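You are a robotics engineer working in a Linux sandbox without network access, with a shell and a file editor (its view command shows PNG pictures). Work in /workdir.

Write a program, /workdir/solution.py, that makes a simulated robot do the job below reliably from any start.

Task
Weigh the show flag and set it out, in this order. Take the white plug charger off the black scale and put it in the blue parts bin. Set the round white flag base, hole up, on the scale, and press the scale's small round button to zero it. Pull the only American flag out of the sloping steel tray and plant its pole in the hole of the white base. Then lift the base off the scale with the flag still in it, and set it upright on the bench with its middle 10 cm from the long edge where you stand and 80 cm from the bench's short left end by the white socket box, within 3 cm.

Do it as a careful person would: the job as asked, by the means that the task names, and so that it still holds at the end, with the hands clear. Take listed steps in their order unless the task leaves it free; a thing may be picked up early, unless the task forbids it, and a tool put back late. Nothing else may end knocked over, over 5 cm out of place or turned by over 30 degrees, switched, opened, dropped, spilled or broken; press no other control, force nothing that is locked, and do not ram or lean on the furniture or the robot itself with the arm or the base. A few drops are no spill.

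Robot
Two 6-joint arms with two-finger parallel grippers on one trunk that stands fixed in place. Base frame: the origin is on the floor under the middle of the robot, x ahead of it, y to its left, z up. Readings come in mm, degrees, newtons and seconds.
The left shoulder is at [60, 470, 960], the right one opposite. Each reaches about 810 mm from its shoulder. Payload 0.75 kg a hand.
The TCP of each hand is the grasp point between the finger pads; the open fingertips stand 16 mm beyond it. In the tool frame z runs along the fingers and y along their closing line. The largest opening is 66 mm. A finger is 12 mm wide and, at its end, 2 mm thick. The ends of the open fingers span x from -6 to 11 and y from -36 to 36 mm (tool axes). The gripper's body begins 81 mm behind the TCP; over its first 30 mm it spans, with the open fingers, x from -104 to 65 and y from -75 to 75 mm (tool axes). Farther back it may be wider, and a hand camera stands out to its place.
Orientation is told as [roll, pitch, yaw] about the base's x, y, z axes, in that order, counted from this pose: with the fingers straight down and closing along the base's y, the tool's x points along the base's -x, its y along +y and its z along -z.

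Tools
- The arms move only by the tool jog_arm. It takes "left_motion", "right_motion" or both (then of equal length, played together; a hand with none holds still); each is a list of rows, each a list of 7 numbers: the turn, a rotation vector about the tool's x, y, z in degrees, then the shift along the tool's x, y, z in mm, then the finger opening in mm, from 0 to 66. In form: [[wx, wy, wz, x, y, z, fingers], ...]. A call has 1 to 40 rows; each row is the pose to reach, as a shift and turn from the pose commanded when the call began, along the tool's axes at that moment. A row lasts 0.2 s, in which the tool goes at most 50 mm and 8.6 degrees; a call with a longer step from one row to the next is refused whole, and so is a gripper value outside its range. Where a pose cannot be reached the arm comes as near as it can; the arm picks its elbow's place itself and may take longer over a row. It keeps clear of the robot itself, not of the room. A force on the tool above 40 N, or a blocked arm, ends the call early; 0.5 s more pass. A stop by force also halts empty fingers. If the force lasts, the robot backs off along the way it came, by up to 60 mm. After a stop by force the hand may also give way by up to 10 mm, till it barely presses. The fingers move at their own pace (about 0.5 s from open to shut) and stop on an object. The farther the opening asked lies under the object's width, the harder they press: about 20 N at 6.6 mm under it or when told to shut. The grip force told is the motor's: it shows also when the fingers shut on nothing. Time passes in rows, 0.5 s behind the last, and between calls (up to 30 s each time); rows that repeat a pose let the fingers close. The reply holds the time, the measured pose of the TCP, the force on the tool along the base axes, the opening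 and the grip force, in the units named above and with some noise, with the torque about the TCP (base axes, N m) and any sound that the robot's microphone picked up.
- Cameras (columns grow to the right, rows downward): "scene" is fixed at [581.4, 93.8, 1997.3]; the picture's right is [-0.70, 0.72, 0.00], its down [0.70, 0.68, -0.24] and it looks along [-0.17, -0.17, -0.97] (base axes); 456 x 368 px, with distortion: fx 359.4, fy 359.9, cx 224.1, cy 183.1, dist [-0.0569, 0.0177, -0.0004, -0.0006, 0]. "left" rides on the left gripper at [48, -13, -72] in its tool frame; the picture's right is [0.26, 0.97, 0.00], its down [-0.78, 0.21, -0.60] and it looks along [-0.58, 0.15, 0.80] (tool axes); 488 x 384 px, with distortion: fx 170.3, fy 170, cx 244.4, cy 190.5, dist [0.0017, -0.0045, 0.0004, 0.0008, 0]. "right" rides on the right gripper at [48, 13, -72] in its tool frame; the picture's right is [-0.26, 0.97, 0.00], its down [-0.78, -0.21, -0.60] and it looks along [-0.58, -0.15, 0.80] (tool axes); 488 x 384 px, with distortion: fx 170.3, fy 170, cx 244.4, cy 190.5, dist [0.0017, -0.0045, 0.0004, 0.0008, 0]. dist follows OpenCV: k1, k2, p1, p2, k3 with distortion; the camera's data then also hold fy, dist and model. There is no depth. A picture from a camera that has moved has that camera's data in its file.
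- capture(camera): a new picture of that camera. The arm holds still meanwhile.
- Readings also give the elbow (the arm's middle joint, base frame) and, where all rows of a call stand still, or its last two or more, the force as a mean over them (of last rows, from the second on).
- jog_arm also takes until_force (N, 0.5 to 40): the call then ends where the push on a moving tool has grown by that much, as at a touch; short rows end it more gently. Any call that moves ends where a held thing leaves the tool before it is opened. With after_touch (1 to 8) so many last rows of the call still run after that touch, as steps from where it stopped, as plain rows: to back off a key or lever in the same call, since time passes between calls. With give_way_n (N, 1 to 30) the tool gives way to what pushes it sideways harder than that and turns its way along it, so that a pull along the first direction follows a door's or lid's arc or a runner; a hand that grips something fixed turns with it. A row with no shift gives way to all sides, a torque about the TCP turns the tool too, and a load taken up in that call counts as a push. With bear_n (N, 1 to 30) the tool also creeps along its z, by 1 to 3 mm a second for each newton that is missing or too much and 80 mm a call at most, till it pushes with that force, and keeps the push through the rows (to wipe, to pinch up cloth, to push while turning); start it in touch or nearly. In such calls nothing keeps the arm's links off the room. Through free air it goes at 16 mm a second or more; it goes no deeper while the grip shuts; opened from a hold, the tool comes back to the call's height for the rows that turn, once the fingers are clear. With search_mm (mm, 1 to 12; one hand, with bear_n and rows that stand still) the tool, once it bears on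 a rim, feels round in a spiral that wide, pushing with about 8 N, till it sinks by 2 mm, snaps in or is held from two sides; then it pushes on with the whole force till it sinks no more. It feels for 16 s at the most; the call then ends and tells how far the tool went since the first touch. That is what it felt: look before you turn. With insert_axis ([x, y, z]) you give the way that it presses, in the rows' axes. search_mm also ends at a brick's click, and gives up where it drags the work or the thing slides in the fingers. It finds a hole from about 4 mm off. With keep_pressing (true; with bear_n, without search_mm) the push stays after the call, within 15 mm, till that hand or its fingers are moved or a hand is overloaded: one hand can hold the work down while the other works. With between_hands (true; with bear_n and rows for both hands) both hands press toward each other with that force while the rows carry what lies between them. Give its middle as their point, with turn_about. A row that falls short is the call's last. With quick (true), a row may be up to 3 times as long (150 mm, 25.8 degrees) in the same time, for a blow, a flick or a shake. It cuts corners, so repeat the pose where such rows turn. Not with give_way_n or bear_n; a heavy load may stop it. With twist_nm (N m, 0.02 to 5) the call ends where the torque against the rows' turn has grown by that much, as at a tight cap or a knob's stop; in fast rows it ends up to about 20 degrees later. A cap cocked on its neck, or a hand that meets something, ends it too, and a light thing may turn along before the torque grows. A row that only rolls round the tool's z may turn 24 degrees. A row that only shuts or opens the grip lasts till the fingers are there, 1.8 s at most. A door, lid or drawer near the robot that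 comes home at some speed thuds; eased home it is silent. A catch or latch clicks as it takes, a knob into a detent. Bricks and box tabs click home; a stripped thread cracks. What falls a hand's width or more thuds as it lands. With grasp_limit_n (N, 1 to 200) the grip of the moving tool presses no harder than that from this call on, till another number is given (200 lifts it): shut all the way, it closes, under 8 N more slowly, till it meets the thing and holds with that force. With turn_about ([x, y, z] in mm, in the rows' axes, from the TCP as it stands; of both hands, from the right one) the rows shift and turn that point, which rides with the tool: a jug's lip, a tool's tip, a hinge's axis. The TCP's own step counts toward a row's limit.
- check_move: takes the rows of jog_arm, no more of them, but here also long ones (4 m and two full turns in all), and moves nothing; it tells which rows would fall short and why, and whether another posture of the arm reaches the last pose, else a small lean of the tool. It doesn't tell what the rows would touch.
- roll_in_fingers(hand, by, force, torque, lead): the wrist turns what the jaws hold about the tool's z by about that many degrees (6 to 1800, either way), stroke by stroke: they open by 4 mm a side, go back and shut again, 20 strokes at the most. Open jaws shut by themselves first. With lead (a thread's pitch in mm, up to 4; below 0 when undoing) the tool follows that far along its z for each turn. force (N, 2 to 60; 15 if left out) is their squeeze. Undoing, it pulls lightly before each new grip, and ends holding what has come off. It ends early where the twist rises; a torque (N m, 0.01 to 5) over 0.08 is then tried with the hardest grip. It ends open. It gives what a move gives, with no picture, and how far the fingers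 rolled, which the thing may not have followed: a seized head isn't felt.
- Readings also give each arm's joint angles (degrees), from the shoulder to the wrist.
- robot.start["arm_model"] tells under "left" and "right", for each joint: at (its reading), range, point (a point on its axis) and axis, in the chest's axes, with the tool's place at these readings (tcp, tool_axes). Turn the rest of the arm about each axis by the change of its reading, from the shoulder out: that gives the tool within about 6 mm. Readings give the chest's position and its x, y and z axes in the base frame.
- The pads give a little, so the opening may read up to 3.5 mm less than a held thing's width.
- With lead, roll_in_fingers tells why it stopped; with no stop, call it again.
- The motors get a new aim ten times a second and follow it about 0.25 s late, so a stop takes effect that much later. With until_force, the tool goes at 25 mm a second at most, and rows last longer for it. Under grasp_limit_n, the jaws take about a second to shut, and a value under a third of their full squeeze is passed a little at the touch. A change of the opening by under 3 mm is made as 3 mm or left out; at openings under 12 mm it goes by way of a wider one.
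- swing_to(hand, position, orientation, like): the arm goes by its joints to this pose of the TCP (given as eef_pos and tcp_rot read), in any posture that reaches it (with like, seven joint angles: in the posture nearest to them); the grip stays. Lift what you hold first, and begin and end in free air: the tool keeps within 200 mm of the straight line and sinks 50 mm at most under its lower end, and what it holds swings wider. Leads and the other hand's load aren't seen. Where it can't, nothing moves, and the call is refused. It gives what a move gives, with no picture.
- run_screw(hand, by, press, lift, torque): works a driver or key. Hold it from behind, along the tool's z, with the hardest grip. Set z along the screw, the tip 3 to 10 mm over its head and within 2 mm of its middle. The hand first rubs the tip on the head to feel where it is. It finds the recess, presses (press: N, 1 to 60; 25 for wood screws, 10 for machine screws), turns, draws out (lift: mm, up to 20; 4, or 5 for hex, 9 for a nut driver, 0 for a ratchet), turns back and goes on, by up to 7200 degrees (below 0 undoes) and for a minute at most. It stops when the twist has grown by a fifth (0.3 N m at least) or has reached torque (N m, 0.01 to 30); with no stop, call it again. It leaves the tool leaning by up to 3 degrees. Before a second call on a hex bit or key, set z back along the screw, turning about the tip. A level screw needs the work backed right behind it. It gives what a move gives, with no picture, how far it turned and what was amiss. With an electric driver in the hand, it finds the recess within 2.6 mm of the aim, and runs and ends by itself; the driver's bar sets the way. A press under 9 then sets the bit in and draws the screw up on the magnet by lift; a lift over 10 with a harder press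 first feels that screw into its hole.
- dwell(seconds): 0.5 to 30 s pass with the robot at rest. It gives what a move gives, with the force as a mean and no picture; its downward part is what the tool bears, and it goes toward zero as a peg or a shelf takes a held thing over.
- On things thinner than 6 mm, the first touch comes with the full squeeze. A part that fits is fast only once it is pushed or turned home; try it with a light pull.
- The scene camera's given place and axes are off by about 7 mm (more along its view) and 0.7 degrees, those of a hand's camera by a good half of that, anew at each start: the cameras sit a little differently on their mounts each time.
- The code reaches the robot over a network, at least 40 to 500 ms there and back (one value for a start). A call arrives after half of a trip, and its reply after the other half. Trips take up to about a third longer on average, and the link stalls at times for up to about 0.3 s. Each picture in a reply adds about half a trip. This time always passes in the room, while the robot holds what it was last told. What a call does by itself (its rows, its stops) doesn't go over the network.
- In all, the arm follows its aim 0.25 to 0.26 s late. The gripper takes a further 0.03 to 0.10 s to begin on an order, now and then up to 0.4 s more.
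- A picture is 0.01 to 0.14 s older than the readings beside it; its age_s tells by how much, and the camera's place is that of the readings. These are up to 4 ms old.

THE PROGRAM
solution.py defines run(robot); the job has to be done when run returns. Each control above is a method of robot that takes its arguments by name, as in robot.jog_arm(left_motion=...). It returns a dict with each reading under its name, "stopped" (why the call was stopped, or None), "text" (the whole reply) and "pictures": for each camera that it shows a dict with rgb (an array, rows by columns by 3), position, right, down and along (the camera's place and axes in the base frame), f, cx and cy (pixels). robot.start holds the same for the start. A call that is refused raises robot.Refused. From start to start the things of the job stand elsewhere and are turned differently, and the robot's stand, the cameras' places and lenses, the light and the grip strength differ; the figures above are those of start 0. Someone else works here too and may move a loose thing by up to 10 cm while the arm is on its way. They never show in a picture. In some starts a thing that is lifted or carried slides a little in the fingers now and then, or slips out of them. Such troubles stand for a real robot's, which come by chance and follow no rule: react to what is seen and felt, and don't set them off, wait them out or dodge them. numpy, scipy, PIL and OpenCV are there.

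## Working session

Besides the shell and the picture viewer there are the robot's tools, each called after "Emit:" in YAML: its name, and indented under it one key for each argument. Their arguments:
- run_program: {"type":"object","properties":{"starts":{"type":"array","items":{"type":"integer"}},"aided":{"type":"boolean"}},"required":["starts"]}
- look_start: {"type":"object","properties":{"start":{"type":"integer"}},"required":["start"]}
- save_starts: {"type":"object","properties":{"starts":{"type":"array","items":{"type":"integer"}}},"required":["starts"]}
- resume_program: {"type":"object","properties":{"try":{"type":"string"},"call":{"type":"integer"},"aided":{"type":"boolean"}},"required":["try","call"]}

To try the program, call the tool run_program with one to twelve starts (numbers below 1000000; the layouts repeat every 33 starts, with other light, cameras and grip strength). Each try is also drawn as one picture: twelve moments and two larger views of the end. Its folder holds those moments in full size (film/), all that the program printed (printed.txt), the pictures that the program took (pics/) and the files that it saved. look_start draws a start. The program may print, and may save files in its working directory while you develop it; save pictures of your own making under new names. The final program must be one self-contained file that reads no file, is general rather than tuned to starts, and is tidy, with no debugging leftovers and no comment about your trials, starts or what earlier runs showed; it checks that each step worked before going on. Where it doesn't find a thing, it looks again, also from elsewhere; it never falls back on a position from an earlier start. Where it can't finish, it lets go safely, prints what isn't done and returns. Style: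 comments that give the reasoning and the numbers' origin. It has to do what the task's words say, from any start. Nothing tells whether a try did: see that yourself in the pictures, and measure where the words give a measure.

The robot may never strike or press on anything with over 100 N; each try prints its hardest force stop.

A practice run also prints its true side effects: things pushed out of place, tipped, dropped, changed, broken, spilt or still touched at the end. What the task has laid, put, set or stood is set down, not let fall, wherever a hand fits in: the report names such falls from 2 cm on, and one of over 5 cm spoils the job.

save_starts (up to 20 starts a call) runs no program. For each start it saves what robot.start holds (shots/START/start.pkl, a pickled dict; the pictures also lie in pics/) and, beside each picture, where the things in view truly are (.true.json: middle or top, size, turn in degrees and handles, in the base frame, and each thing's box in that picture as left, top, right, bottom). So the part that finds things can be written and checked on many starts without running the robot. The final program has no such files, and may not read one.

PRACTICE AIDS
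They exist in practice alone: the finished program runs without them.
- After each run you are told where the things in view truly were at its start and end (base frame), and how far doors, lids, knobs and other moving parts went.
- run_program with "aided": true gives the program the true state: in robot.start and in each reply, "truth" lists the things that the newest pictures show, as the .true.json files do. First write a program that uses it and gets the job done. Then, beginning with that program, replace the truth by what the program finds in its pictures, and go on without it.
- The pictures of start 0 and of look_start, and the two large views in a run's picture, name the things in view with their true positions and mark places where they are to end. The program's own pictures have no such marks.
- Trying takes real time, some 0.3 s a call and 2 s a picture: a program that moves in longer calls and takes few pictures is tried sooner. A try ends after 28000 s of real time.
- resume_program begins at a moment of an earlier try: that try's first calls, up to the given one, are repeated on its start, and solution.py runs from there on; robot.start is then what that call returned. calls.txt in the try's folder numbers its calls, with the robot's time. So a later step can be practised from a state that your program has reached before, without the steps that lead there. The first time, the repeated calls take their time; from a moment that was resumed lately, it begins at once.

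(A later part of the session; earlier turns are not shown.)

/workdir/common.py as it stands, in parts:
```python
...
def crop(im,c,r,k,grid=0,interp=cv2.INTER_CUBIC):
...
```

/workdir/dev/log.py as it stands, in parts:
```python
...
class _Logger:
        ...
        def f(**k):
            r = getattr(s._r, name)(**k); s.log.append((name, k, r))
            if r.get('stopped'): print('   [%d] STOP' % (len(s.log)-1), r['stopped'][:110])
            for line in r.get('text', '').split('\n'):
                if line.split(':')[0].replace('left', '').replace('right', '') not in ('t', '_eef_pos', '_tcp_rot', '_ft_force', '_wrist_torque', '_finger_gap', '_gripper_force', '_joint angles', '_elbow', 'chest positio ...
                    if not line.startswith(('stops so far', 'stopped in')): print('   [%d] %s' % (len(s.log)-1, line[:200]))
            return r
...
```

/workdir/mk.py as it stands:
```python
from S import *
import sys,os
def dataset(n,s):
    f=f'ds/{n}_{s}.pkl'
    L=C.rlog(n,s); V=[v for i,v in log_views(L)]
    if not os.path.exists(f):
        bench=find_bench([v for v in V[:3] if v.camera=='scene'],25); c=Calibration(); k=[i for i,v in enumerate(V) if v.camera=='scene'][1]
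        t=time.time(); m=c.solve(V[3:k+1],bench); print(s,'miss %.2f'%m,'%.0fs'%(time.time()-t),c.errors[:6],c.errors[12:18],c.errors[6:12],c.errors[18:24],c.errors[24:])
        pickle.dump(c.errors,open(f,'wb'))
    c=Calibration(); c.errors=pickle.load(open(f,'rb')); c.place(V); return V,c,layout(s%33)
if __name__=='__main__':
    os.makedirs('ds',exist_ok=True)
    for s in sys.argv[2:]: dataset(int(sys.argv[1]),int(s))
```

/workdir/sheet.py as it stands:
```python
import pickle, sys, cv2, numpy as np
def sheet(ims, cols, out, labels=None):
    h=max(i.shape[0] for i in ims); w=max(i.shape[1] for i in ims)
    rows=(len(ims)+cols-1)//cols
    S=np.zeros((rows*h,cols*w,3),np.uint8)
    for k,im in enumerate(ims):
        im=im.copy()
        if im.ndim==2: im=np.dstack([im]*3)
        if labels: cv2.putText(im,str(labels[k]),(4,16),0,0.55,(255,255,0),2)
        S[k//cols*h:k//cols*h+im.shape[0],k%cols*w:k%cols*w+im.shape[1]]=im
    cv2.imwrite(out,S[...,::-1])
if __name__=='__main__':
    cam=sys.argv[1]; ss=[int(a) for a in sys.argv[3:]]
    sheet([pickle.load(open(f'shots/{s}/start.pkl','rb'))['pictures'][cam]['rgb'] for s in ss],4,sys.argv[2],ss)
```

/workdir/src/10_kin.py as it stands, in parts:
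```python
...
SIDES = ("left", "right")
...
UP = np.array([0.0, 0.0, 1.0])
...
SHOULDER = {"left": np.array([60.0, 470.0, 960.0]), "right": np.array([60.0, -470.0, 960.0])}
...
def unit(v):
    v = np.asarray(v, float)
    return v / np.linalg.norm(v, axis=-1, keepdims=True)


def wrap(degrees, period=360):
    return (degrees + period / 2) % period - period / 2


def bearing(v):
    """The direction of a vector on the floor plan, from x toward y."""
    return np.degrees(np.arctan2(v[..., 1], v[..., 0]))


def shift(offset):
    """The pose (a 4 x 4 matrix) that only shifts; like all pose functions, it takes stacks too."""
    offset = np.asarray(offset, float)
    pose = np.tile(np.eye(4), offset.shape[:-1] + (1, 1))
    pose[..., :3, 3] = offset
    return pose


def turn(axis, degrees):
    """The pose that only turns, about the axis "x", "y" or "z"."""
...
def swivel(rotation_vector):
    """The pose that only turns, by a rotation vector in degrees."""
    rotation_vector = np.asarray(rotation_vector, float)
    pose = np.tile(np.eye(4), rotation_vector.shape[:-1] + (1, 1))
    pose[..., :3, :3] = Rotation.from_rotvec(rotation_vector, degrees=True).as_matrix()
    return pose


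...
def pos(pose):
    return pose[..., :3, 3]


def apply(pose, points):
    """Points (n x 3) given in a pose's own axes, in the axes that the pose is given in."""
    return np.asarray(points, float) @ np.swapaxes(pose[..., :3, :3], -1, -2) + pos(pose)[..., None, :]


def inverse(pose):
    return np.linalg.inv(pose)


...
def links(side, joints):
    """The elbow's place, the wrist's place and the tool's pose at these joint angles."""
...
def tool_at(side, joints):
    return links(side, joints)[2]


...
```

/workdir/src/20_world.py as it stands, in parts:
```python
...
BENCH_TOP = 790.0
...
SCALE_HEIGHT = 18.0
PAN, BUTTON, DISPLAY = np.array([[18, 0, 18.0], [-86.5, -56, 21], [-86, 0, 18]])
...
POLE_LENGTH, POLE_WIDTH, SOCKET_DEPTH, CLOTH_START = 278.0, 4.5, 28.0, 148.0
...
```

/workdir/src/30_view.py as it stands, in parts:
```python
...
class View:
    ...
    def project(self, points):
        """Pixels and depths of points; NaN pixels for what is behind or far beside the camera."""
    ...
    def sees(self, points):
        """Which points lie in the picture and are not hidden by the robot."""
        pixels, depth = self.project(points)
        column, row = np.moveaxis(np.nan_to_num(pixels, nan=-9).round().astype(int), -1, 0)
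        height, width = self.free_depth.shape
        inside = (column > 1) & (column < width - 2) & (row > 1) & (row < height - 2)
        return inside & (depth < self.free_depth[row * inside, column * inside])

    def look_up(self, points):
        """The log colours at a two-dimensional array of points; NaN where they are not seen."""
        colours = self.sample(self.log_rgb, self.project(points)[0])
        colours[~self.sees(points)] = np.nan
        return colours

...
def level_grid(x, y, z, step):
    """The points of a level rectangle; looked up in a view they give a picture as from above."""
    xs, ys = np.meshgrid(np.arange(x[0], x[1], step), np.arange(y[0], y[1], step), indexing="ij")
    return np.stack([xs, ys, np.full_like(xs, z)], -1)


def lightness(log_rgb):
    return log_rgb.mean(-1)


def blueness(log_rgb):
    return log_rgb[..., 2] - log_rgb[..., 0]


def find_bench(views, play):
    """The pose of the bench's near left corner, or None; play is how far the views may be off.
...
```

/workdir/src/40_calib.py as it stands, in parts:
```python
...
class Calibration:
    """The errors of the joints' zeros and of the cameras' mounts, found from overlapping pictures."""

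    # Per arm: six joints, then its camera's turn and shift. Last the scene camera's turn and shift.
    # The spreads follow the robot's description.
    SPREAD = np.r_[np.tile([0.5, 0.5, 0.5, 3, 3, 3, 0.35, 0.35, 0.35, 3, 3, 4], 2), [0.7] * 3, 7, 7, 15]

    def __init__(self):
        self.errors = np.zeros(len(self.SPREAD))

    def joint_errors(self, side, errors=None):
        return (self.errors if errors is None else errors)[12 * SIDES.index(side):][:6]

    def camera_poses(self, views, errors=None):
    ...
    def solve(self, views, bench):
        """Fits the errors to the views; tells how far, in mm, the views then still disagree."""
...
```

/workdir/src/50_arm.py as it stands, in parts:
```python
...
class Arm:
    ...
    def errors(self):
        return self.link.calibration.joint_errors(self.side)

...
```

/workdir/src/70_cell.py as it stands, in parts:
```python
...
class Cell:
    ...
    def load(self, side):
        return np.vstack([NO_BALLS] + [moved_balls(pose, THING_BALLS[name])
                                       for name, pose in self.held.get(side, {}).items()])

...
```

View /workdir/v/a.png

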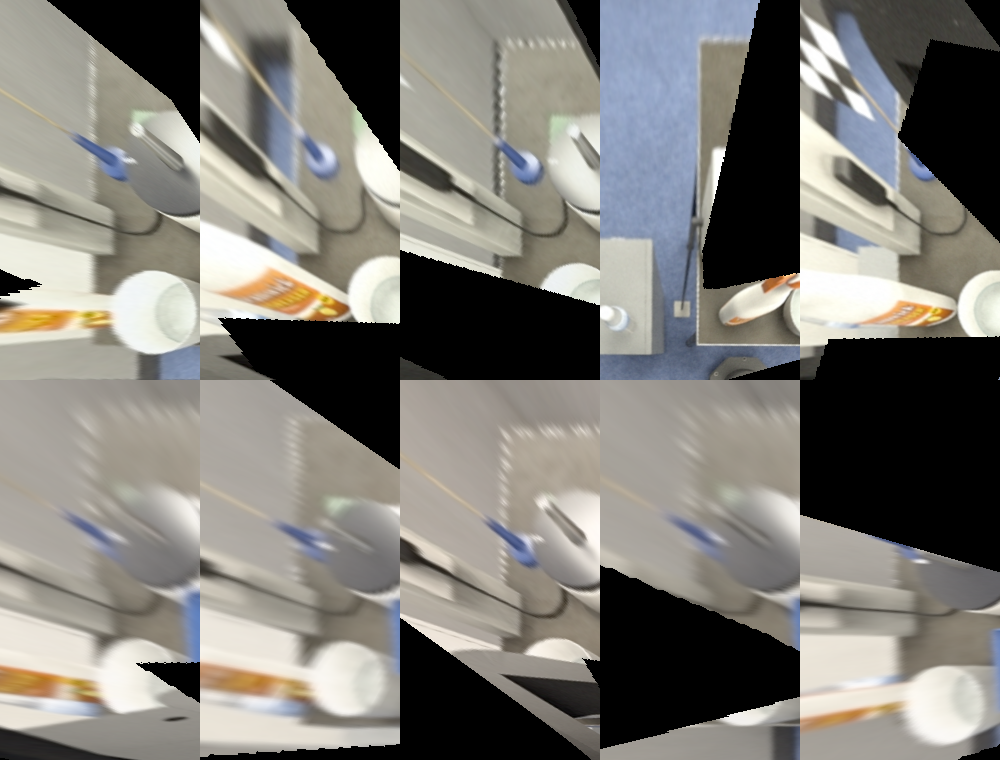

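```bash
cd /workdir && export OMP_NUM_THREADS=1 && cat > src/35_find.py <<'EOF'
# ---------------------------------------------------------------------------------------------
# Finding the things by their outlines
# ---------------------------------------------------------------------------------------------

def slab(length, width, rounding, *heights, middle=0.0):
    """Points round a rectangle with rounded corners (or a circle), at each of these heights."""
    angles = np.radians(np.arange(7.5, 360, 15))
    ring = np.c_[np.cos(angles), np.sin(angles)]
    ring = rounding * ring + np.sign(ring) * (np.array([length, width]) / 2 - rounding) + [middle, 0]
    return np.vstack([np.c_[ring, np.full(len(ring), float(z))] for z in heights])


@dataclass
class Appearance:
    """What tells a thing from its surroundings in a picture."""

    tone: object        # the quality of colour in which it differs from them
    parts: list         # convex parts: their points, and +1 or -1 as they are higher or lower in tone
    face: float         # the height of the outline that is seen from straight above
    yaws: np.ndarray    # the ways it may be turned


APPEARANCES = {
    "scale": Appearance(lightness, [(slab(25, 61, 1, SCALE_HEIGHT, middle=DISPLAY[0]), 1),
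                                    (slab(216, 168, 20, 3, SCALE_HEIGHT), -1)], SCALE_HEIGHT, np.arange(-60, 61, 3)),
    "charger": Appearance(lightness, [(slab(45, 36, 4, 1, 23), 1)], 23, np.arange(0, 180, 10)),
    "base": Appearance(lightness, [(slab(72, 72, 36, 0, 5), 1)], 5, np.zeros(1)),
    "bin": Appearance(blueness, [(slab(150, 100, 2, 0, 65), 1)], 65, np.arange(0, 180, 3)),
}


def along_outline(flat, count):
    """Even steps round the hull of points in a plane: weights that mix them, and outward normals."""
    corners = cv2.convexHull(flat.astype(np.float32), returnPoints=False)[:, 0]
    following = np.roll(corners, -1)
    sides = flat[following] - flat[corners]
    ends = np.cumsum(np.linalg.norm(sides, axis=1))
    marks = (np.arange(count) + 0.5) / count * ends[-1]
    k = np.searchsorted(ends, marks)
    share = ((ends[k] - marks) / np.linalg.norm(sides[k], axis=1))[:, None]
    pick = np.eye(len(flat))
    return share * pick[corners[k]] + (1 - share) * pick[following[k]], unit(sides[k, ::-1] * [1, -1])


def pixel_size(view, points):
    """How many mm of a level surface one pixel covers there, in the worse direction."""
    rays = points - pos(view.pose)
    return (rays * rays).sum(-1) / np.maximum(-rays[..., 2], 1) / view.focal[0]


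def likely_poses(look, views, area, floor, count=4):
    """The places within an area where the edges seen from above best follow the thing's outline."""
    step = 2.5
    reach = int(max(np.linalg.norm(points[:, :2], axis=1).max() for points, _ in look.parts) / step) + 2
    grid = level_grid(*(np.array(area) + [-reach * step, reach * step]), floor + look.face, step)
    edges, weights = 0, 1e-3
    for view in views:
        slope = np.array(np.gradient(cv2.GaussianBlur(look.tone(view.look_up(grid)), (5, 5), 1)))
        weight = np.isfinite(slope).all(0) / (4 + pixel_size(view, grid) ** 2)
        edges = edges + np.nan_to_num(slope / (np.hypot(*slope) + 0.04)) * weight      # any clear edge counts alike
        weights = weights + weight
    scores = []
    for yaw in look.yaws:
        kernel = np.zeros((2, 2 * reach + 1, 2 * reach + 1))
        for points, sign in look.parts:
            flat = apply(turn("z", yaw), points)[:, :2]
            mix, normals = along_outline(flat, 60)
            for (i, j), normal in zip(np.round(mix @ flat / step).astype(int) + reach, normals):
                kernel[:, i, j] -= sign * normal
        scores.append(sum(cv2.filter2D(edges[k] / weights, -1, kernel[k]) for k in (0, 1))[reach:-reach, reach:-reach])
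    best = np.max(scores, 0)
    peaks = np.argwhere(best == maximum_filter(best, 9))
    return [shift([*grid[i + reach, j + reach, :2], floor]) @ turn("z", look.yaws[np.argmax([s[i, j] for s in scores])])
            for i, j in sorted(peaks, key=lambda ij: -best[tuple(ij)])[:count]]


def edge_offsets(view, tone, points, sign, search):
    """Looks across a convex part's outline for its edge, up to search mm to either side.

    Returns rows of a point on the outline, the outward direction, how far out the edge was found
    (NaN if not at all) and the size of a pixel there.
    """
    pixels, _ = view.project(points)
    if not np.isfinite(pixels).all():
        return np.zeros((0, 8))
    mix, normals = along_outline(pixels, 48)
    spots = mix @ points
    pixels, depth = view.project(spots)
    outward = np.c_[normals, -((pixels - view.centre) / view.focal * normals).sum(1)]
    size = depth / view.focal[0] / np.linalg.norm(outward, axis=1)
    outward = unit(outward) @ view.pose[:3, :3].T
    across = np.arange(-1, 1.001, 1 / 16) * (search + 2 * size[:, None])
    samples = spots[:, None] + across[..., None] * outward[:, None]
    drop = sign * (tone(view.look_up(samples - 0.7 * size[:, None, None] * outward[:, None]))
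                   - tone(view.look_up(samples + 0.7 * size[:, None, None] * outward[:, None])))
    seen = np.isfinite(drop[:, 10:-10]).all(1)
    drop = np.nan_to_num(drop)
    # Of several edges the nearer one is preferred; its place is the middle of the drop's peak.
    peak = np.argmax(np.minimum(drop, 0.5 + 0.1 * drop) * np.hanning(45)[6:-6], axis=1)[:, None]
    height, place = np.take_along_axis(drop, peak, 1), np.take_along_axis(across, peak, 1)
    mass = np.maximum(drop - height / 2, 1e-9) * (np.abs(across - place) < 2 * size[:, None])
    offset = np.where(height[:, 0] > 0.06, (mass * across).sum(1) / mass.sum(1), np.nan)
    return np.c_[spots, outward, offset, size][seen]


def fit_outline(look, views, pose, searches=(6, 3, 1.5)):
    """Shifts and turns a thing on its support till its outlines lie on edges; tells the share that does."""
    for search in searches:
        rows = np.vstack([edge_offsets(view, look.tone, apply(pose, points), sign, search)
                          for view in views for points, sign in look.parts] + [np.zeros((0, 8))])
        spots, outward, offset, size = rows[:, :3], rows[:, 3:6], rows[:, 6], rows[:, 7]
        if np.isfinite(offset).sum() < 12:
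            return pose, 0.0
        # Unknowns: x, y, the turn (as mm at 50 mm), and how far blur and bloom widen every outline.
        effect = np.c_[outward[:, :2], np.cross(spots - pos(pose), outward)[:, 2] / 50, size]
        noise = np.hypot(0.5, 0.4 * size)
        change = np.zeros(4)
        for spread in np.geomspace(2 * search, 1.5, 6):
            miss = np.nan_to_num((offset - effect @ change) / noise, nan=np.inf)
            weight = 1 / noise ** 2 / (1 + (miss / spread) ** 2) ** 2
            change = np.linalg.solve(effect.T @ (effect * weight[:, None]) + np.diag([0.1, 0.1, 1, 5]),
                                     effect.T @ (weight * np.nan_to_num(offset)))
        pose = shift([*change[:2], 0]) @ pose @ turn("z", np.degrees(change[2] / 50) * (len(look.yaws) > 1))
    return pose, float(np.average(np.abs(miss) < 1.5, weights=1 / noise ** 2))


def find_thing(name, views, area, floor):
    """The best fitting pose of a thing that stands on a floor within an area, and how well it fits."""
    look = APPEARANCES[name]
    fits = []
    for pose in likely_poses(look, views, area, floor):
        seeing = [view for view in views if view.sees(apply(pose, look.parts[0][0])).mean() > 0.5]
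        fits.append(fit_outline(look, sorted(seeing, key=lambda view: pixel_size(view, pos(pose)))[:8], pose))
    return max(fits, key=lambda fit: fit[1])
EOF
cat > td.py <<'EOF'
from mk import *
for s in [0,2,9,11,20,23]:
    V,c,o=dataset(10,s); x,y,_=pos(o['bench']); V=V[3:24]
    area=(x+20,x+400),(y-960,y-320); out=[]
    for name in APPEARANCES:
        t=time.time(); fl=BENCH_TOP+(18 if name=='charger' else 0)
        look=APPEARANCES[name]; qs=[]
        for pose in likely_poses(look,V,area,fl):
            seeing = [view for view in V if view.sees(apply(pose, look.parts[0][0])).mean() > 0.5]
            qs.append(fit_outline(look, sorted(seeing, key=lambda view: pixel_size(view, pos(pose)))[:8], pose))
        p,q=max(qs,key=lambda f:f[1]); d=inverse(o[name])@p
        print(s,name,(pos(p)-pos(o[name]))[:2],'%.1f'%wrap(bearing(d[:3,0]),180),np.array([f[1] for f in qs]),'%.1fs'%(time.time()-t))
EOF
python td.py
```

```text
0 scale [-5.5   3.67] 0.2 [0.74 0.75 0.19 0.17] 1.0s
0 charger [-6.05  3.3 ] 1.1 [0.69 0.19 0.25 0.34] 0.4s
0 base [-3.46  3.54] 0.0 [0.71 0.2  0.16 0.2 ] 0.3s
0 bin [-6.97  5.1 ] 0.1 [0.52 0.24 0.24 0.3 ] 0.8s
2 scale [-0.05 -1.52] 0.0 [0.74 0.73 0.2  0.11] 1.0s
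2 charger [-0.23 -2.67] -0.4 [0.7  0.25 0.21 0.3 ] 0.4s
2 base [ 0.78 -1.5 ] 0.0 [0.8  0.16 0.18 0.12] 0.3s
2 bin [-1.38  0.42] -0.7 [0.48 0.22 0.32 0.26] 0.8s
9 scale [-4.24  3.92] 0.6 [0.87 0.88 0.19 0.2 ] 1.0s
9 charger [-3.87  1.58] 0.1 [0.69 0.25 0.19 0.26] 0.4s
9 base [-2.69  2.86] 0.0 [0.71 0.29 0.21 0.17] 0.3s
9 bin [-4.84  2.49] -1.5 [0.45 0.37 0.27 0.34] 0.8s
11 scale [-10.26  -0.57] 0.4 [0.7  0.69 0.3  0.26] 0.9s
11 charger [-10.73  -2.83] -1.1 [0.69 0.24 0.27 0.28] 0.4s
11 base [-11.04  -1.89] 0.0 [0.83 0.19 0.17 0.17] 0.3s
11 bin [-9.61 -2.65] -0.5 [0.55 0.35 0.23 0.26] 0.8s
20 scale [-1.56  7.95] 0.7 [0.74 0.41 0.24 0.18] 0.9s
20 charger [-2.01  6.62] 0.6 [0.72 0.42 0.28 0.22] 0.4s
20 base [1.28 6.97] 0.0 [0.84 0.25 0.18 0.24] 0.3s
20 bin [-3.18  8.81] 1.0 [0.58 0.34 0.43 0.36] 0.8s
23 scale [-3.41 -1.8 ] -0.2 [0.67 0.65 0.19 0.29] 1.2s
23 charger [-3.56 -2.96] -0.3 [0.7  0.18 0.33 0.26] 0.4s
23 base [-3.64 -2.04] 0.0 [0.68 0.19 0.2  0.23] 0.3s
23 bin [-2.2  -0.84] -0.1 [0.53 0.23 0.27 0.32] 0.8s
```

```bash
cd /workdir && export OMP_NUM_THREADS=1 && cat > tc3.py <<'EOF'
from mk import *
for s in [0,2,9,11,20,23]:
    V,c,o=dataset(10,s); x,y,_=pos(o['bench'])
    for side in SIDES:
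        vs=[v for v in V[3:] if v.camera==side][:10]; c=Calibration(); c.place(vs); m=c.solve(vs,o['bench']); out=[]
        for name in ('scale','charger','base'):
            look=APPEARANCES[name]; pose=o[name]
            seeing=sorted([view for view in vs if view.sees(apply(pose, look.parts[0][0])).mean() > 0.5], key=lambda view: pixel_size(view, pos(pose)))[:8]
            p,q=fit_outline(look,seeing,pose,(14,8,4,2,1.5)); d=pos(p)-pos(pose); r=unit((pos(pose)-SHOULDER[side])[:2])
            out.append('%s %s rad %.1f q%.1f'%(name,d[:2].round(1),d[:2]@r,q))
        k=12*SIDES.index(side); print(s,side[0],'%.2f'%m,c.errors[k:k+6],c.errors[k+9:k+12],*out)
EOF
python tc3.py; python - <<'EOF'
import sys; sys.path.insert(0,'/workdir')
from S import *
for s in [0,11,20]:
    r=C.load(s); print(r['chest position'], r['arm_model']['left']['joints'][0] if 'joints' in r['arm_model']['left'] else str(r['arm_model']['left'])[:300])
EOF
```

```text
0 l 0.29 [ 0.   -0.07  0.47  3.56  0.48  0.75] [ 2.88 -2.25  9.23] scale [-1. 14.] rad -7.4 q0.7 charger [-1.9 12.6] rad -7.4 q0.7 base [ 3.2 12.1] rad -5.8 q0.7
0 r 0.50 [-0.01 -0.16 -0.29  0.14  1.66 -2.76] [ 1.46  0.81 -6.45] scale [-4.8  1.2] rad -2.0 q0.7 charger [-4.9  1.8] rad -1.5 q0.6 base [-3.4  1.4] rad -1.3 q0.6
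2 l 0.96 [-0.    0.04 -0.1  -1.77  0.18 -1.75] [-1.93  0.36  0.9 ] scale [-3.7 -2.3] rad -1.1 q0.6 charger [-3.4 -5. ] rad 0.9 q0.7 base [-4.5 -5.9] rad 0.8 q0.8
2 r 0.49 [-0.02  0.    0.28 -3.51 -0.28 -2.5 ] [1.1  6.91 2.93] scale [  0.  -10.9] rad -8.9 q0.4 charger [ 11.1 -10. ] rad -2.2 q0.7 base [  8.1 -12.8] rad -0.8 q0.8
9 l 0.36 [-0.    0.07  0.1   3.08  1.29  0.87] [2.21 2.79 3.98] scale [ 4.7 13. ] rad -7.4 q0.8 charger [ 4.7 10.1] rad -5.0 q0.9 base [ 9.3 10.1] rad -3.7 q0.7
9 r 0.33 [-0.01 -0.17 -0.3   0.98  1.38 -2.7 ] [-0.29 -3.9   2.  ] scale [-4.6  4.6] rad -2.0 q0.9 charger [-4.7  3.1] rad -2.7 q0.7 base [-2.8  4.1] rad -2.4 q0.8
11 l 0.76 [ 0.    0.4  -0.17  0.97  1.63 -1.86] [-1.52  4.95  2.97] scale [-3.2  8.1] rad -8.6 q0.6 charger [-5.1  5.8] rad -7.6 q0.6 base [-3.7  7.8] rad -8.6 q0.6
11 r inf [0. 0. 0. 0. 0. 0.] [0. 0. 0.] scale [-8.1  5. ] rad -4.8 q0.2 charger [-9.8  9.8] rad -3.6 q0.3 base [ 8.1 -1.8] rad 7.7 q0.3
20 l 0.46 [-0.01  0.15 -0.17  0.23  1.7   5.66] [-1.97  0.07 -6.37] scale [-5.  2.] rad -5.4 q0.8 charger [-5.3  0.3] rad -4.7 q0.7 base [-4.1 -1. ] rad -2.0 q0.8
20 r 0.69 [-0.01 -0.26  0.2   0.77 -1.98  0.62] [-1.17 -2.76 -2.82] scale [2.9 4.3] rad 5.1 q0.5 charger [3.  4.2] rad 5.1 q0.6 base [4.  4.1] rad 5.7 q0.9
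23 l 0.54 [-0.   -0.11  0.16  1.47  0.2  -2.51] [-0.47  3.02 -7.01] scale [4.  6.6] rad -2.6 q0.7 charger [3.5 3.5] rad -0.4 q0.7 base [6.4 3.9] rad 0.6 q0.7
23 r 0.38 [-0.01 -0.26  0.16 -0.62  0.78  2.38] [4.55 2.45 1.38] scale [-2.5 -2.8] rad -3.7 q0.7 charger [-2.4 -3.7] rad -4.2 q0.9 base [-3.  -3.5] rad -3.9 q0.8
[-0.1, -0.1, 959.9] {'at': [59.51, 17.17, 0.0, 37.95, 0.08, 125.5, 59.45], 'range': [[-175.0, 175.0], [-104.0, 70.0], [0.0, 0.0], [2.0, 178.0], [-175.0, 175.0], [-105.0, 126.0], [-175.0, 175.0]], 'point': [[60.0, 470.0, -48.0], [60.0, 470.0, 0.0], [60.0, 470.0, 0.0], [133.8, 344.7, 269.0], [217.1, 203.3, 383.4], [258.7
[0.1, 0.1, 959.9] {'at': [0.03, -19.25, 0.0, 90.86, 0.04, 108.85, -0.03], 'range': [[-175.0, 175.0], [-104.0, 70.0], [0.0, 0.0], [2.0, 178.0], [-175.0, 175.0], [-105.0, 126.0], [-175.0, 175.0]], 'point': [[60.0, 470.0, -48.1], [60.0, 470.0, 0.0], [60.0, 470.0, 0.0], [17.3, 470.0, 302.9], [207.1, 469.9, 365.9], [302.0
[-0.1, 0.0, 960.1] {'at': [-0.02, -16.33, 0.0, 80.02, -0.02, 116.65, 0.15], 'range': [[-175.0, 175.0], [-104.0, 70.0], [0.0, 0.0], [2.0, 178.0], [-175.0, 175.0], [-105.0, 126.0], [-175.0, 175.0]], 'point': [[60.0, 470.0, -48.1], [60.0, 470.0, 0.0], [60.0, 470.0, 0.0], [32.8, 470.0, 304.6], [212.1, 470.1, 393.3], [301.
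```

```bash
cd /workdir && export OMP_NUM_THREADS=1 && cat > tc4.py <<'EOF'
from mk import *
import sys
class Cal2(Calibration):
    def __init__(s,extra):
        s.SPREAD=np.r_[np.tile([0.5, 0.5, 0.5, 3, 3, 3, 0.35, 0.35, 0.35, 3, 3, 6], 2), [0.7] * 3, 7, 7, 15, extra,extra]; s.errors=np.zeros(len(s.SPREAD))
    def tool(s,side,q,e):
        x=e[30+9*SIDES.index(side):][:9]; q=q+s.joint_errors(side,e); el,wr,T=links(side,q)
        up=unit(el-SHOULDER[side]); fo=unit(wr-el)
        T=shift(up*x[5]+fo*x[6]+T[...,:3,2]*x[7])@T
        return shift(SHOULDER[side]+x[:3])@swivel([x[3],x[4],0])@shift(-SHOULDER[side])@T
    def camera_poses(self, views, errors=None):
        errors = self.errors if errors is None else errors
        poses = np.array([view.told_pose for view in views])
        for camera, start in (("left", 6), ("right", 18), ("scene", 24)):
            own = [k for k, view in enumerate(views) if view.camera == camera]
            if own and camera in SIDES:
                joints = np.array([views[k].joints for k in own])
                poses[own] = self.tool(camera,joints,errors) @ inverse(tool_at(camera, joints)) @ poses[own]
            poses[own] = poses[own] @ shift(errors[start + 3:start + 6]) @ swivel(errors[start:start + 3])
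        return poses
    def _fit(self, views, misses, scale):
        Calibration._fit(self,views,misses,scale); m=misses(self.camera_poses(views)); self.cost=np.log1p(m*m).mean()
e=1e-3
for s in [0,2,9,11,20,23]:
    V,c0,o=dataset(10,s); vs=V[3:24]
    for nm,ex in (('none',[e]*9),('shift',[5,5,5]+[e]*6),('all',[5,5,5,.5,.5,3,3,e,e])):
        c=Cal2(ex); c.place(vs); m=c.solve(vs,o['bench']); out=[]
        for name in ('scale','base'):
            look=APPEARANCES[name]; pose=o[name]
            seeing=sorted([view for view in vs if view.sees(apply(pose, look.parts[0][0])).mean() > 0.5], key=lambda view: pixel_size(view, pos(pose)))[:8]
            p,q=fit_outline(look,seeing,pose,(14,8,4,2,1.5)); out.append('%s q%.2f'%((pos(p)-pos(pose))[:2].round(1),q))
        print(s,nm,'%.2f %.3f'%(m,c.cost),'L',c.errors[:3].round(1),c.errors[11].round(1),c.errors[30:37].round(1),'R',c.errors[12:15].round(1),c.errors[23].round(1),c.errors[39:46].round(1),*out,flush=True)
EOF
python tc4.py
```

```text
0 none 0.38 0.182 L [-1.1 -0.2  0.5] 9.6 [-0. -0.  0. -0. -0.  0. -0.] R [ 0.1 -0.2 -0.3] -6.3 [ 0.  0. -0.  0.  0.  0.  0.] [-5.5  3.3] q0.74 [-4.1  3.2] q0.71
0 shift 0.32 0.163 L [-0.8  0.2  0.5] 10.0 [-0.8 -2.   3.   0.  -0.   0.  -0. ] R [ 0.2 -0.2 -0.3] -6.5 [ 2.6  0.8  0.1  0.   0.   0.  -0. ] [-4.3  4.2] q0.76 [-2.5  3.8] q0.70
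0 all 0.30 0.158 L [-0.9  0.2  0.4] 9.8 [-1.4 -3.1  0.4  0.  -0.3 -0.4 -0.8] R [ 0.1 -0.1 -0.1] -6.8 [ 3.4  1.8  1.1  0.2  0.4  0.2 -1.4] [-5.2  3. ] q0.77 [-4.1  2.9] q0.75
2 none 0.67 0.206 L [ 0.3 -0.2  0. ] 1.8 [ 0. -0. -0. -0.  0.  0.  0.] R [1.1 0.1 0.1] 2.7 [-0.  0.  0.  0. -0.  0.  0.] [-0.3 -1.6] q0.74 [ 0.4 -1.5] q0.79
2 shift 0.59 0.199 L [ 0.1 -0.2  0. ] 1.0 [ 2.8 -1.9 -1.1 -0.   0.   0.   0. ] R [0.5 0.4 0.1] 2.8 [-4.6  0.8  3.3 -0.  -0.  -0.   0. ] [ 0.6 -4.6] q0.72 [-0.3 -6. ] q0.80
2 all 0.55 0.182 L [ 0.1  0.  -0.1] 0.6 [ 3.  -1.7 -2.7 -0.4 -0.1 -1.  -0.1] R [0.6 0.5 0.1] 3.0 [-4.8  0.6  3.4 -0.1 -0.2 -0.5  0.5] [ 0.5 -4.8] q0.73 [-0.2 -6. ] q0.74
9 none 0.35 0.125 L [-0.8 -0.1  0.1] 4.4 [-0. -0. -0. -0.  0.  0.  0.] R [-0.1 -0.2 -0.3] 2.0 [ 0.  0. -0.  0.  0.  0. -0.] [-3.9  4. ] q0.84 [-2.4  3. ] q0.70
9 shift 0.34 0.122 L [-0.4 -0.1  0.1] 4.1 [-2.7 -1.  -1.  -0.   0.   0.  -0. ] R [ 0.1 -0.1 -0.4] 1.6 [ 3.   1.1 -0.4  0.   0.   0.  -0. ] [-2.2  7.1] q0.86 [0.1 6. ] q0.75
9 all 0.33 0.110 L [-0.4 -0.1  0.1] 4.1 [-2.8 -1.4 -0.1  0.1  0.1  0.4 -0.3] R [ 0.1 -0.1 -0.3] 1.5 [ 3.4  1.6 -0.6  0.1  0.  -0.5 -1.1] [-3.   7.3] q0.87 [-1.1  6.9] q0.76
11 none 0.76 0.229 L [-0.7  0.   0.1] 3.5 [-0. -0. -0.  0. -0. -0.  0.] R [-0.7 -0.1  0. ] -8.5 [ 0.  0.  0. -0. -0. -0.  0.] [-10.5  -0.3] q0.74 [-11.1  -1.9] q0.86
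11 shift 0.69 0.222 L [-0.2 -0.1  0. ] 3.3 [-3.4  0.  -1.4  0.  -0.  -0.   0. ] R [-0.4 -0.1  0.2] -7.5 [ 3.4 -0.   2.8 -0.   0.  -0.   0. ] [-7.5  2.7] q0.71 [-7.   0.4] q0.88
11 all 0.71 0.216 L [-0.2 -0.2 -0. ] 2.9 [-3.2 -0.7  0.   0.   0.1 -2.5  0.3] R [-0.4  0.   0.3] -7.4 [ 3.2  0.7  4.   0.1 -0.  -0.8  1.4] [-8.   3.5] q0.60 [-7.5  1.4] q0.82
20 none 0.58 0.215 L [ 0.6  0.2 -0.2] -6.4 [ 0. -0. -0.  0.  0.  0. -0.] R [ 0.3 -0.2  0.1] -3.1 [-0.  0.  0. -0. -0.  0. -0.] [-1.5  8.1] q0.74 [1.2 7. ] q0.85
20 shift 0.51 0.209 L [ 0.3  0.1 -0.2] -6.1 [ 2.7 -0.6  0.   0.   0.  -0.  -0. ] R [-0.1  0.1  0.1] -3.0 [-3.5 -0.1  3.3 -0.  -0.   0.  -0. ] [-0.8  4. ] q0.74 [0.6 3.4] q0.85
20 all 0.53 0.197 L [ 0.3  0.  -0.2] -6.9 [ 3.1 -2.2 -0.8  0.1  0.1 -1.2 -1.6] R [-0.   0.   0.1] -3.3 [-3.8  1.6  2.8 -0.1 -0.  -0.2 -1.3] [-2.5  4.1] q0.74 [-0.8  3.9] q0.85
23 none 0.49 0.208 L [-0.8 -0.2  0.2] -6.9 [-0. -0. -0. -0.  0.  0.  0.] R [ 0.1 -0.3  0.2] 1.5 [ 0.  0.  0. -0. -0. -0.  0.] [-3.4 -1.4] q0.72 [-3.5 -2.2] q0.72
23 shift 0.48 0.197 L [-0.5 -0.2  0.1] -7.6 [-1.8 -0.8 -1.3 -0.   0.   0.   0. ] R [ 0.2 -0.2  0.2] 1.5 [ 2.1  1.2  1.2 -0.  -0.  -0.   0. ] [-2.2  0.8] q0.72 [-1.8 -0. ] q0.75
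23 all 0.46 0.192 L [-0.5 -0.   0.1] -7.2 [-1.7 -0.6 -0.9 -0.3  0.3  0.3  0.2] R [ 0.3 -0.2  0.3] 1.8 [ 2.1  0.9  3.9 -0.2  0.2 -0.9  0.2] [-3.3  0.3] q0.69 [-3.2 -0.5] q0.80
```

```bash
cd /workdir && export OMP_NUM_THREADS=1 && sed -i 's/np.tile(\[0.5, 0.5, 0.5, 3, 3, 3, 0.35, 0.35, 0.35, 3, 3, 4\], 2)/np.tile([0.7, 0.4, 0.4, 3, 3, 3, 0.35, 0.35, 0.35, 3, 3, 6], 2)/' src/40_calib.py && cat > tg.py <<'EOF'
from mk import *
ims=[]
for s in [0,2,9,11,20,23]:
    V,c,o=dataset(10,s)
    for side in SIDES:
        vs=[v for v in V[3:24] if v.camera==side]; v=vs[2]
        im=np.median([w.rgb for w in vs],0).astype(np.uint8); im=(255*(im/255.)**.6).astype(np.uint8)
        T=tool_at(side,v.joints+c.joint_errors(side))
        for sg in (-1,1):
            P=v.project(apply(T,[[-5,sg*33,16],[8,sg*33,16],[8,sg*35,16],[-5,sg*35,16]]))[0]; ctr=P.mean(0).round(); k=6; r=16
            cr=C.crop(im,ctr,r,k); Q=((P-[int(ctr[0])-r,int(ctr[1])-r])*k+(k-1)/2)
            cv2.polylines(cr,[np.round(Q).astype(np.int32)],True,(255,0,0),1); ims.append(cr)
sheet(ims,8,'v/a.png')
EOF
python tg.py
```

```text
(no output)
```

View /workdir/v/a.png

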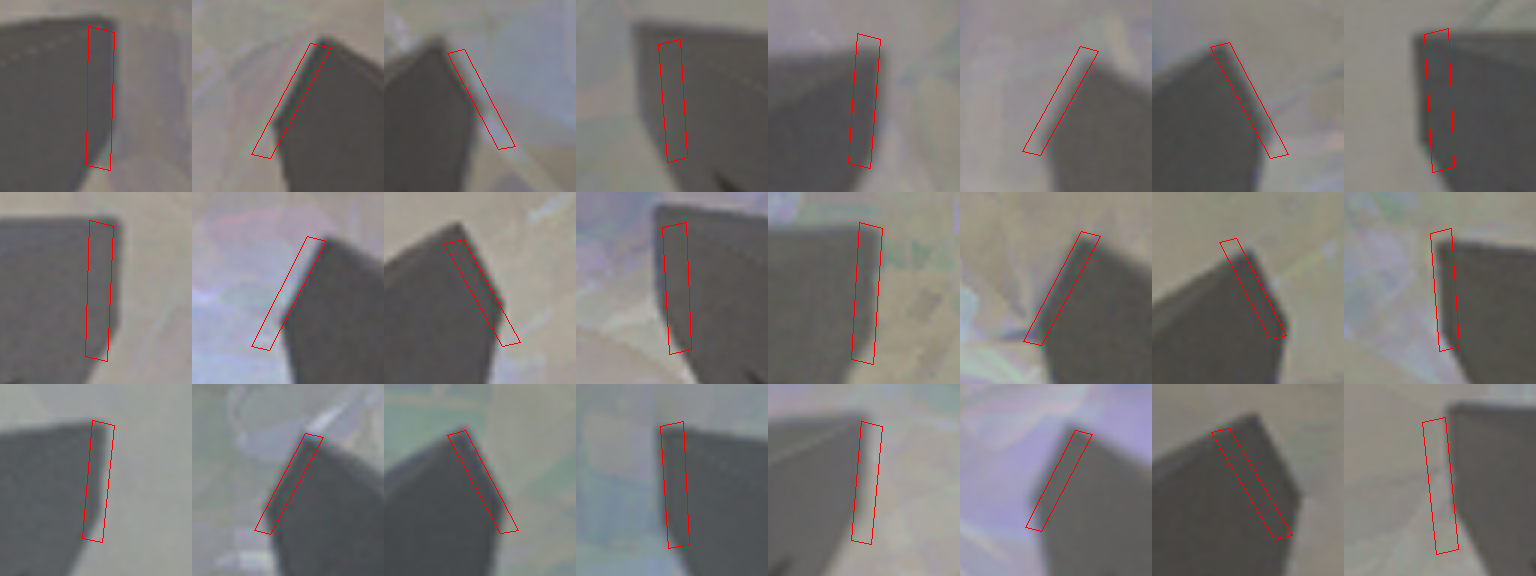

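```bash
cd /workdir && export OMP_NUM_THREADS=1 && cat > tg.py <<'EOF'
from mk import *
ims=[]
for s in [2,9,11,23]:
    V,c,o=dataset(10,s); k=[i for i,v in enumerate(V) if v.camera=='scene'][1]
    for v in V[k+1:k+3]:
        im=v.rgb.copy(); P=v.project(apply(o['flag'],[[0,0,28],[0,0,148],[0,0,278]]))[0]
        for p in P:
            if np.isfinite(p).all(): cv2.circle(im,tuple(p.astype(int).tolist()),3,(255,0,0),1)
        ims.append(im)
sheet(ims,4,'v/a.png')
EOF
python tg.py
```

```text
(no output)
```

View /workdir/v/a.png

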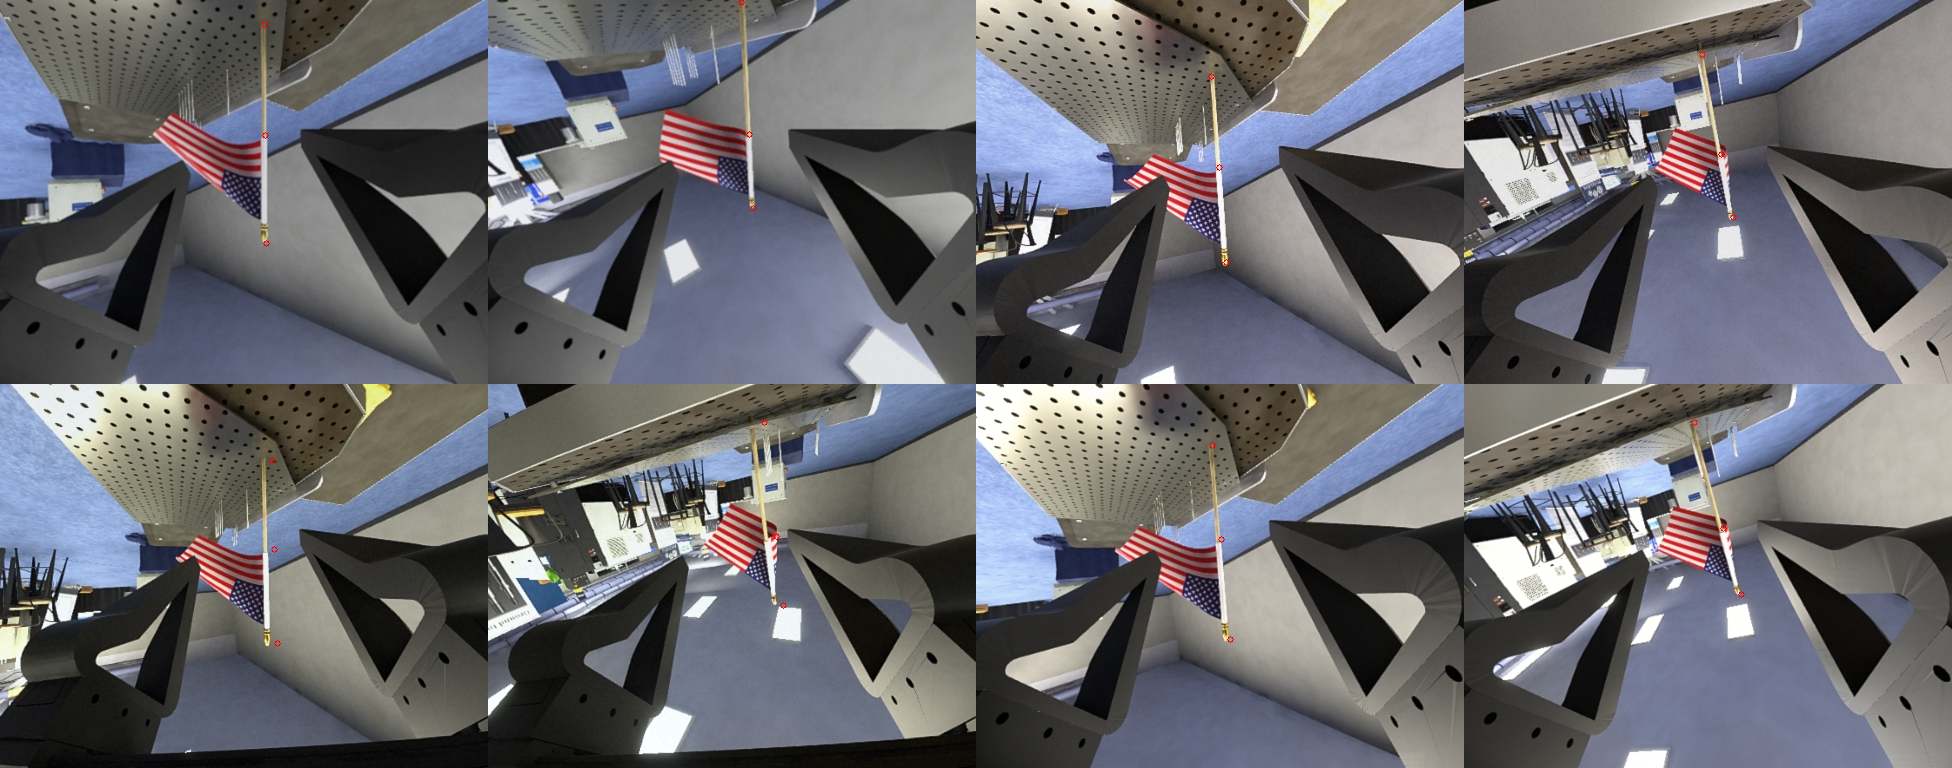

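```bash
cd /workdir && export OMP_NUM_THREADS=1 && cat >> src/35_find.py <<'EOF'


def prong_side(views, charger):
    """+1 or -1 as the prongs stand out toward the charger's x or away from it."""
    stripes = np.zeros(2)
    for k, sense in enumerate((1, -1)):
        # The two prongs are 12.7 apart, as on any American plug.
        points = [[[sense * x, y, 12] for x in range(28, 38, 2)] for y in (-12, -6.3, 0, 6.3, 12)]
        for view in views:
            light = lightness(view.look_up(apply(charger, points))).mean(1)
            stripes[k] += np.nan_to_num(abs(light[1::2].mean() - light[::2].mean()))
    return 1 if stripes[0] > stripes[1] else -1


def trim_bench(views, bench):
    """The bench's corner to about 2 mm, from its thin white edging in steep views; or None."""
    offsets = np.arange(-60, 61.0)
    corner = []
    for across, along, span in ((0, 1, (-900, -20)), (1, 0, (20, 730))):
        points = np.zeros((60, len(offsets), 3))
        points[..., across], points[..., along] = offsets, np.linspace(*span, 60)[:, None]
        points = apply(bench, points)
        profile = np.zeros(len(offsets))
        for view in views:
            light = lightness(view.look_up(points))
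            ridge = light - np.maximum(np.roll(light, 7, 1), np.roll(light, -7, 1))
            profile += np.nan_to_num(np.clip(ridge, 0, 0.5) * (pixel_size(view, points) < 5)).sum(0)
        best = 8 + int(np.argmax(profile[8:-8]))
        if profile[best] < 1 + 2 * np.median(profile):
            return None
        corner.append(offsets[best])
    return bench @ shift([*corner, 0])


def ink_width(view, scale):
    """How wide the writing on the scale's display is, or NaN where glare or the robot hides it."""
    patch = apply(scale @ shift(DISPLAY), level_grid((-8, 8), (-27, 27), 0, 0.5))
    light = lightness(view.look_up(patch))
    if not np.isfinite(light).all():
        return np.nan
    ink = np.percentile(light, 90, axis=0) - light.min(0)
    ink = np.maximum(ink, np.percentile(light, 85) - light.min(0))
    if ink.max() < 0.25:
        return np.nan
    return 0.5 * np.ptp(np.flatnonzero(ink > 0.45 * ink.max()))


def best_line(scores, limit):
    """The straight line down an image that gathers the highest score: its end columns, from the middle."""
    ends = np.array(list(itertools.product(range(-limit, limit + 1), repeat=2)))
    share = np.linspace(0, 1, len(scores))
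    columns = np.round(ends[:, :1] * (1 - share) + ends[:, 1:] * share).astype(int) + scores.shape[1] // 2
    totals = np.nan_to_num(scores)[np.arange(len(scores)), columns].mean(1)
    return ends[totals >= totals.max() - 0.02 * np.ptp(totals)].mean(0), totals.max()


def pole_ridge(view, points, across):
    """From 0 to 1, how much warmer in colour a view is at these points than just beside the pole."""
    beside = POLE_WIDTH / 2 + 2 * view.project(points[0, 0])[1] / view.focal[0]
    middle, one, other = (blueness(view.look_up(points + k * beside * across)) for k in (0, -1, 1))
    return np.clip((np.minimum(one, other) - middle) / 0.15, 0, 1)


def sight_pole(view, flag, span, search):
    """Where a view shows the bare pole between two heights, within search mm of its expected place.

    Returns the direction across the pole in that view and two points on it, or None.
    """
    spine = apply(flag, np.linspace(*span, 40)[:, None] * UP)
    seen = np.flatnonzero(view.sees(spine))
    if len(seen) < 12:
        return None
    ends = spine[seen[[0, -1]]]
    across = unit(np.cross(flag[:3, 2], ends[0] - pos(view.pose)))

    def strip(step, limit):
        return np.linspace(*ends, 40)[:, None] + np.arange(-limit, limit + 1)[:, None] * step * across

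    # First by its tan colour, then finely by its two edges.
    limit = int(search / 0.7)
    columns, share = best_line(pole_ridge(view, strip(0.7, limit), across), limit)
    if share < 0.35:
        return None
    ends = ends + 0.7 * columns[:, None] * across
    points, half_pixel = strip(0.08, 15), 0.6 * view.project(ends.mean(0))[1] / view.focal[0] * across
    edges = [np.linalg.norm(view.look_up(points + rim + half_pixel) - view.look_up(points + rim - half_pixel), axis=-1)
             for rim in (POLE_WIDTH / 2 * across, -POLE_WIDTH / 2 * across)]
    columns, _ = best_line(sum(edge / (edge.max(1, keepdims=True) + 0.1) for edge in edges), 15)
    return across, ends + 0.08 * columns[:, None] * across


def fit_pole(views, flag, span, search):
    """The flag's pose from views of its pole, and the number of views that show it.

    What the views leave open stays as it was.
    """
    for reach in (search, 3):
        sightings = [seen for view in views if (seen := sight_pole(view, flag, span, reach))]
        # Unknowns: the sideways shift at the span's two ends, in the flag's own x and y.
        effect, offset = [0.05 * np.eye(4)], [np.zeros(4)]
        for across, points in sightings:
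            across, points = across @ flag[:3, :3], apply(inverse(flag), points)
            share = (points[:, 2:] - span[0]) / (span[1] - span[0])
            effect.append(np.c_[(1 - share) * across[:2], share * across[:2]])
            offset.append(points @ across)
        shifts = np.linalg.lstsq(np.vstack(effect), np.concatenate(offset), rcond=None)[0]
        low, high = np.c_[shifts.reshape(2, 2), span]
        flag = flag @ shift(low) @ swivel(np.degrees(np.cross(UP, unit(high - low)))) @ shift(-span[0] * UP)
    return flag, len(sightings)


def foot_height(view, flag, search=35.0):
    """How far up the flag's own axis a view shows the pole to begin, or NaN."""
    heights = np.arange(-search, search, 0.5)
    spine = apply(flag, heights[:, None] * UP)
    sight = unit(pos(flag) - pos(view.pose))
    ridge = pole_ridge(view, spine[:, None], unit(np.cross(flag[:3, 2], sight)))[:, 0]
    start = int(np.argmax(np.nancumsum(ridge[::-1] - 0.4)[::-1]))
    if start < 6 or not np.isfinite(ridge[start - 6:start + 6]).all() or ridge[start:start + 20].mean() < 0.5:
        return np.nan
    steepness = abs(sight @ flag[:3, 2])        # seen aslant, the round end seems to reach farther
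    return heights[start] + 0.7 * POLE_WIDTH / 2 * steepness / np.sqrt(1 - steepness ** 2)


EOF
cat > tp.py <<'EOF'
from mk import *
for s in [0,2,9,11,20,23]:
    V,c,o=dataset(10,s); k=[i for i,v in enumerate(V) if v.camera=='scene'][1]
    sc,q=find_thing('scale',V[3:k+1],(pos(o['scale'])[:2,None]+[-30,30]),BENCH_TOP)
    ch,q=find_thing('charger',V[3:k+1],(pos(o['charger'])[:2,None]+[-30,30]),BENCH_TOP+18)
    b=trim_bench(V,find_bench([V[k]],25))
    print(s,'gauge',(pos(sc)-pos(o['scale']))[:2],'bench',None if b is None else pos(b)-pos(o['bench']),'prong',prong_side(V[3:k+1],ch)*ch[:2,0])
    print('  ink',[(round(float(pixel_size(v,pos(sc@shift(DISPLAY)))),1),float(ink_width(v,sc))) for v in V if np.isfinite(ink_width(v,sc))])
    f,n=fit_pole(V[k+1:],o['flag'],(40,140),20); print('  pole',n,len(V[k+1:]),pos(f@shift(28*UP))-pos(o['flag']@shift(28*UP)),f[:3,2]-o['flag'][:3,2],[round(float(foot_height(v,f@shift(28*UP),20)),1) for v in V[k+1:]])
EOF
python tp.py
```

```text
0 gauge [-5.5   3.65] bench None prong [-0.02  1.  ]
  ink [(3.3, 42.0), (4.4, 41.0), (2.5, 41.5), (4.4, 39.0), (3.0, 40.0), (6.8, 40.5), (2.6, 41.0), (4.6, 39.5), (3.5, 40.5), (2.5, 39.0), (2.5, 22.0), (2.4, 41.0), (1.6, 41.5), (3.4, 40.5), (5.1, 39.0), (3.3, 41.5)]
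  pole 1 1 [0.45 0.42 0.1 ] [-0.01 -0.01 -0.  ] [-4.7]
2 gauge [-0.06 -1.52] bench [-6.5  4.5  0. ] prong [0.01 1.  ]
  ink [(4.2, 41.5), (3.9, 41.5), (4.5, 41.5), (2.9, 40.5), (1.6, 40.5), (3.0, 37.5), (2.8, 40.5), (2.0, 40.5), (2.0, 21.5), (1.3, 40.5), (1.8, 41.5), (3.2, 40.0), (4.2, 41.5)]
  pole 2 2 [ 5.83 -6.96 -1.53] [-0.04  0.03  0.01] [-9.6, nan]
9 gauge [-4.2   3.82] bench [-11.  11.   0.] prong [ 0. -1.]
  ink [(5.1, 48.5), (2.0, 40.5), (3.2, 39.0), (1.9, 41.0), (2.6, 40.0), (4.4, 36.5), (6.7, 41.0), (3.4, 41.0), (2.7, 41.5), (4.7, 39.0), (4.3, 40.0), (4.7, 40.5), (2.4, 41.0), (2.4, 40.5), (5.1, 47.5)]
  pole 2 2 [ 0.42 -7.66 -1.56] [-0.05  0.15  0.02] [nan, nan]
11 gauge [-10.35  -0.97] bench [-16.    3.5   0. ] prong [0.02 1.  ]
  ink [(3.8, 40.0), (1.9, 27.0), (4.1, 41.5), (2.8, 23.0), (3.0, 41.0), (6.6, 49.5), (5.2, 37.0), (4.0, 51.0), (4.2, 41.0), (2.4, 40.0), (2.5, 40.5), (3.0, 40.0), (3.8, 40.0)]
  pole 3 3 [-13.43  -1.5   -0.35] [-0.01  0.    0.  ] [-2.5, -9.8, 0.3]
20 gauge [-1.56  8.  ] bench [-7.5 22.   0. ] prong [-0.01  1.  ]
  ink [(3.7, 41.0), (2.8, 41.0), (3.3, 34.5), (4.1, 16.5), (5.2, 37.5), (2.9, 40.0), (1.7, 40.5), (1.2, 40.5), (3.9, 35.5), (2.8, 40.5), (3.7, 41.0)]
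  pole 1 1 [5.96 6.38 1.47] [-0.01 -0.01 -0.  ] [-5.3]
23 gauge [-3.41 -1.8 ] bench [-9.5  4.5  0. ] prong [0.01 1.  ]
  ink [(4.8, 40.5), (4.1, 41.0), (2.3, 41.0), (3.0, 41.5), (1.2, 41.0), (4.2, 38.5), (2.7, 40.5), (2.4, 40.5), (2.3, 40.0), (4.4, 40.5), (4.8, 40.5)]
  pole 2 2 [-3.42 -2.34 -0.54] [-0.01  0.02  0.  ] [-2.3, -11.3]
```

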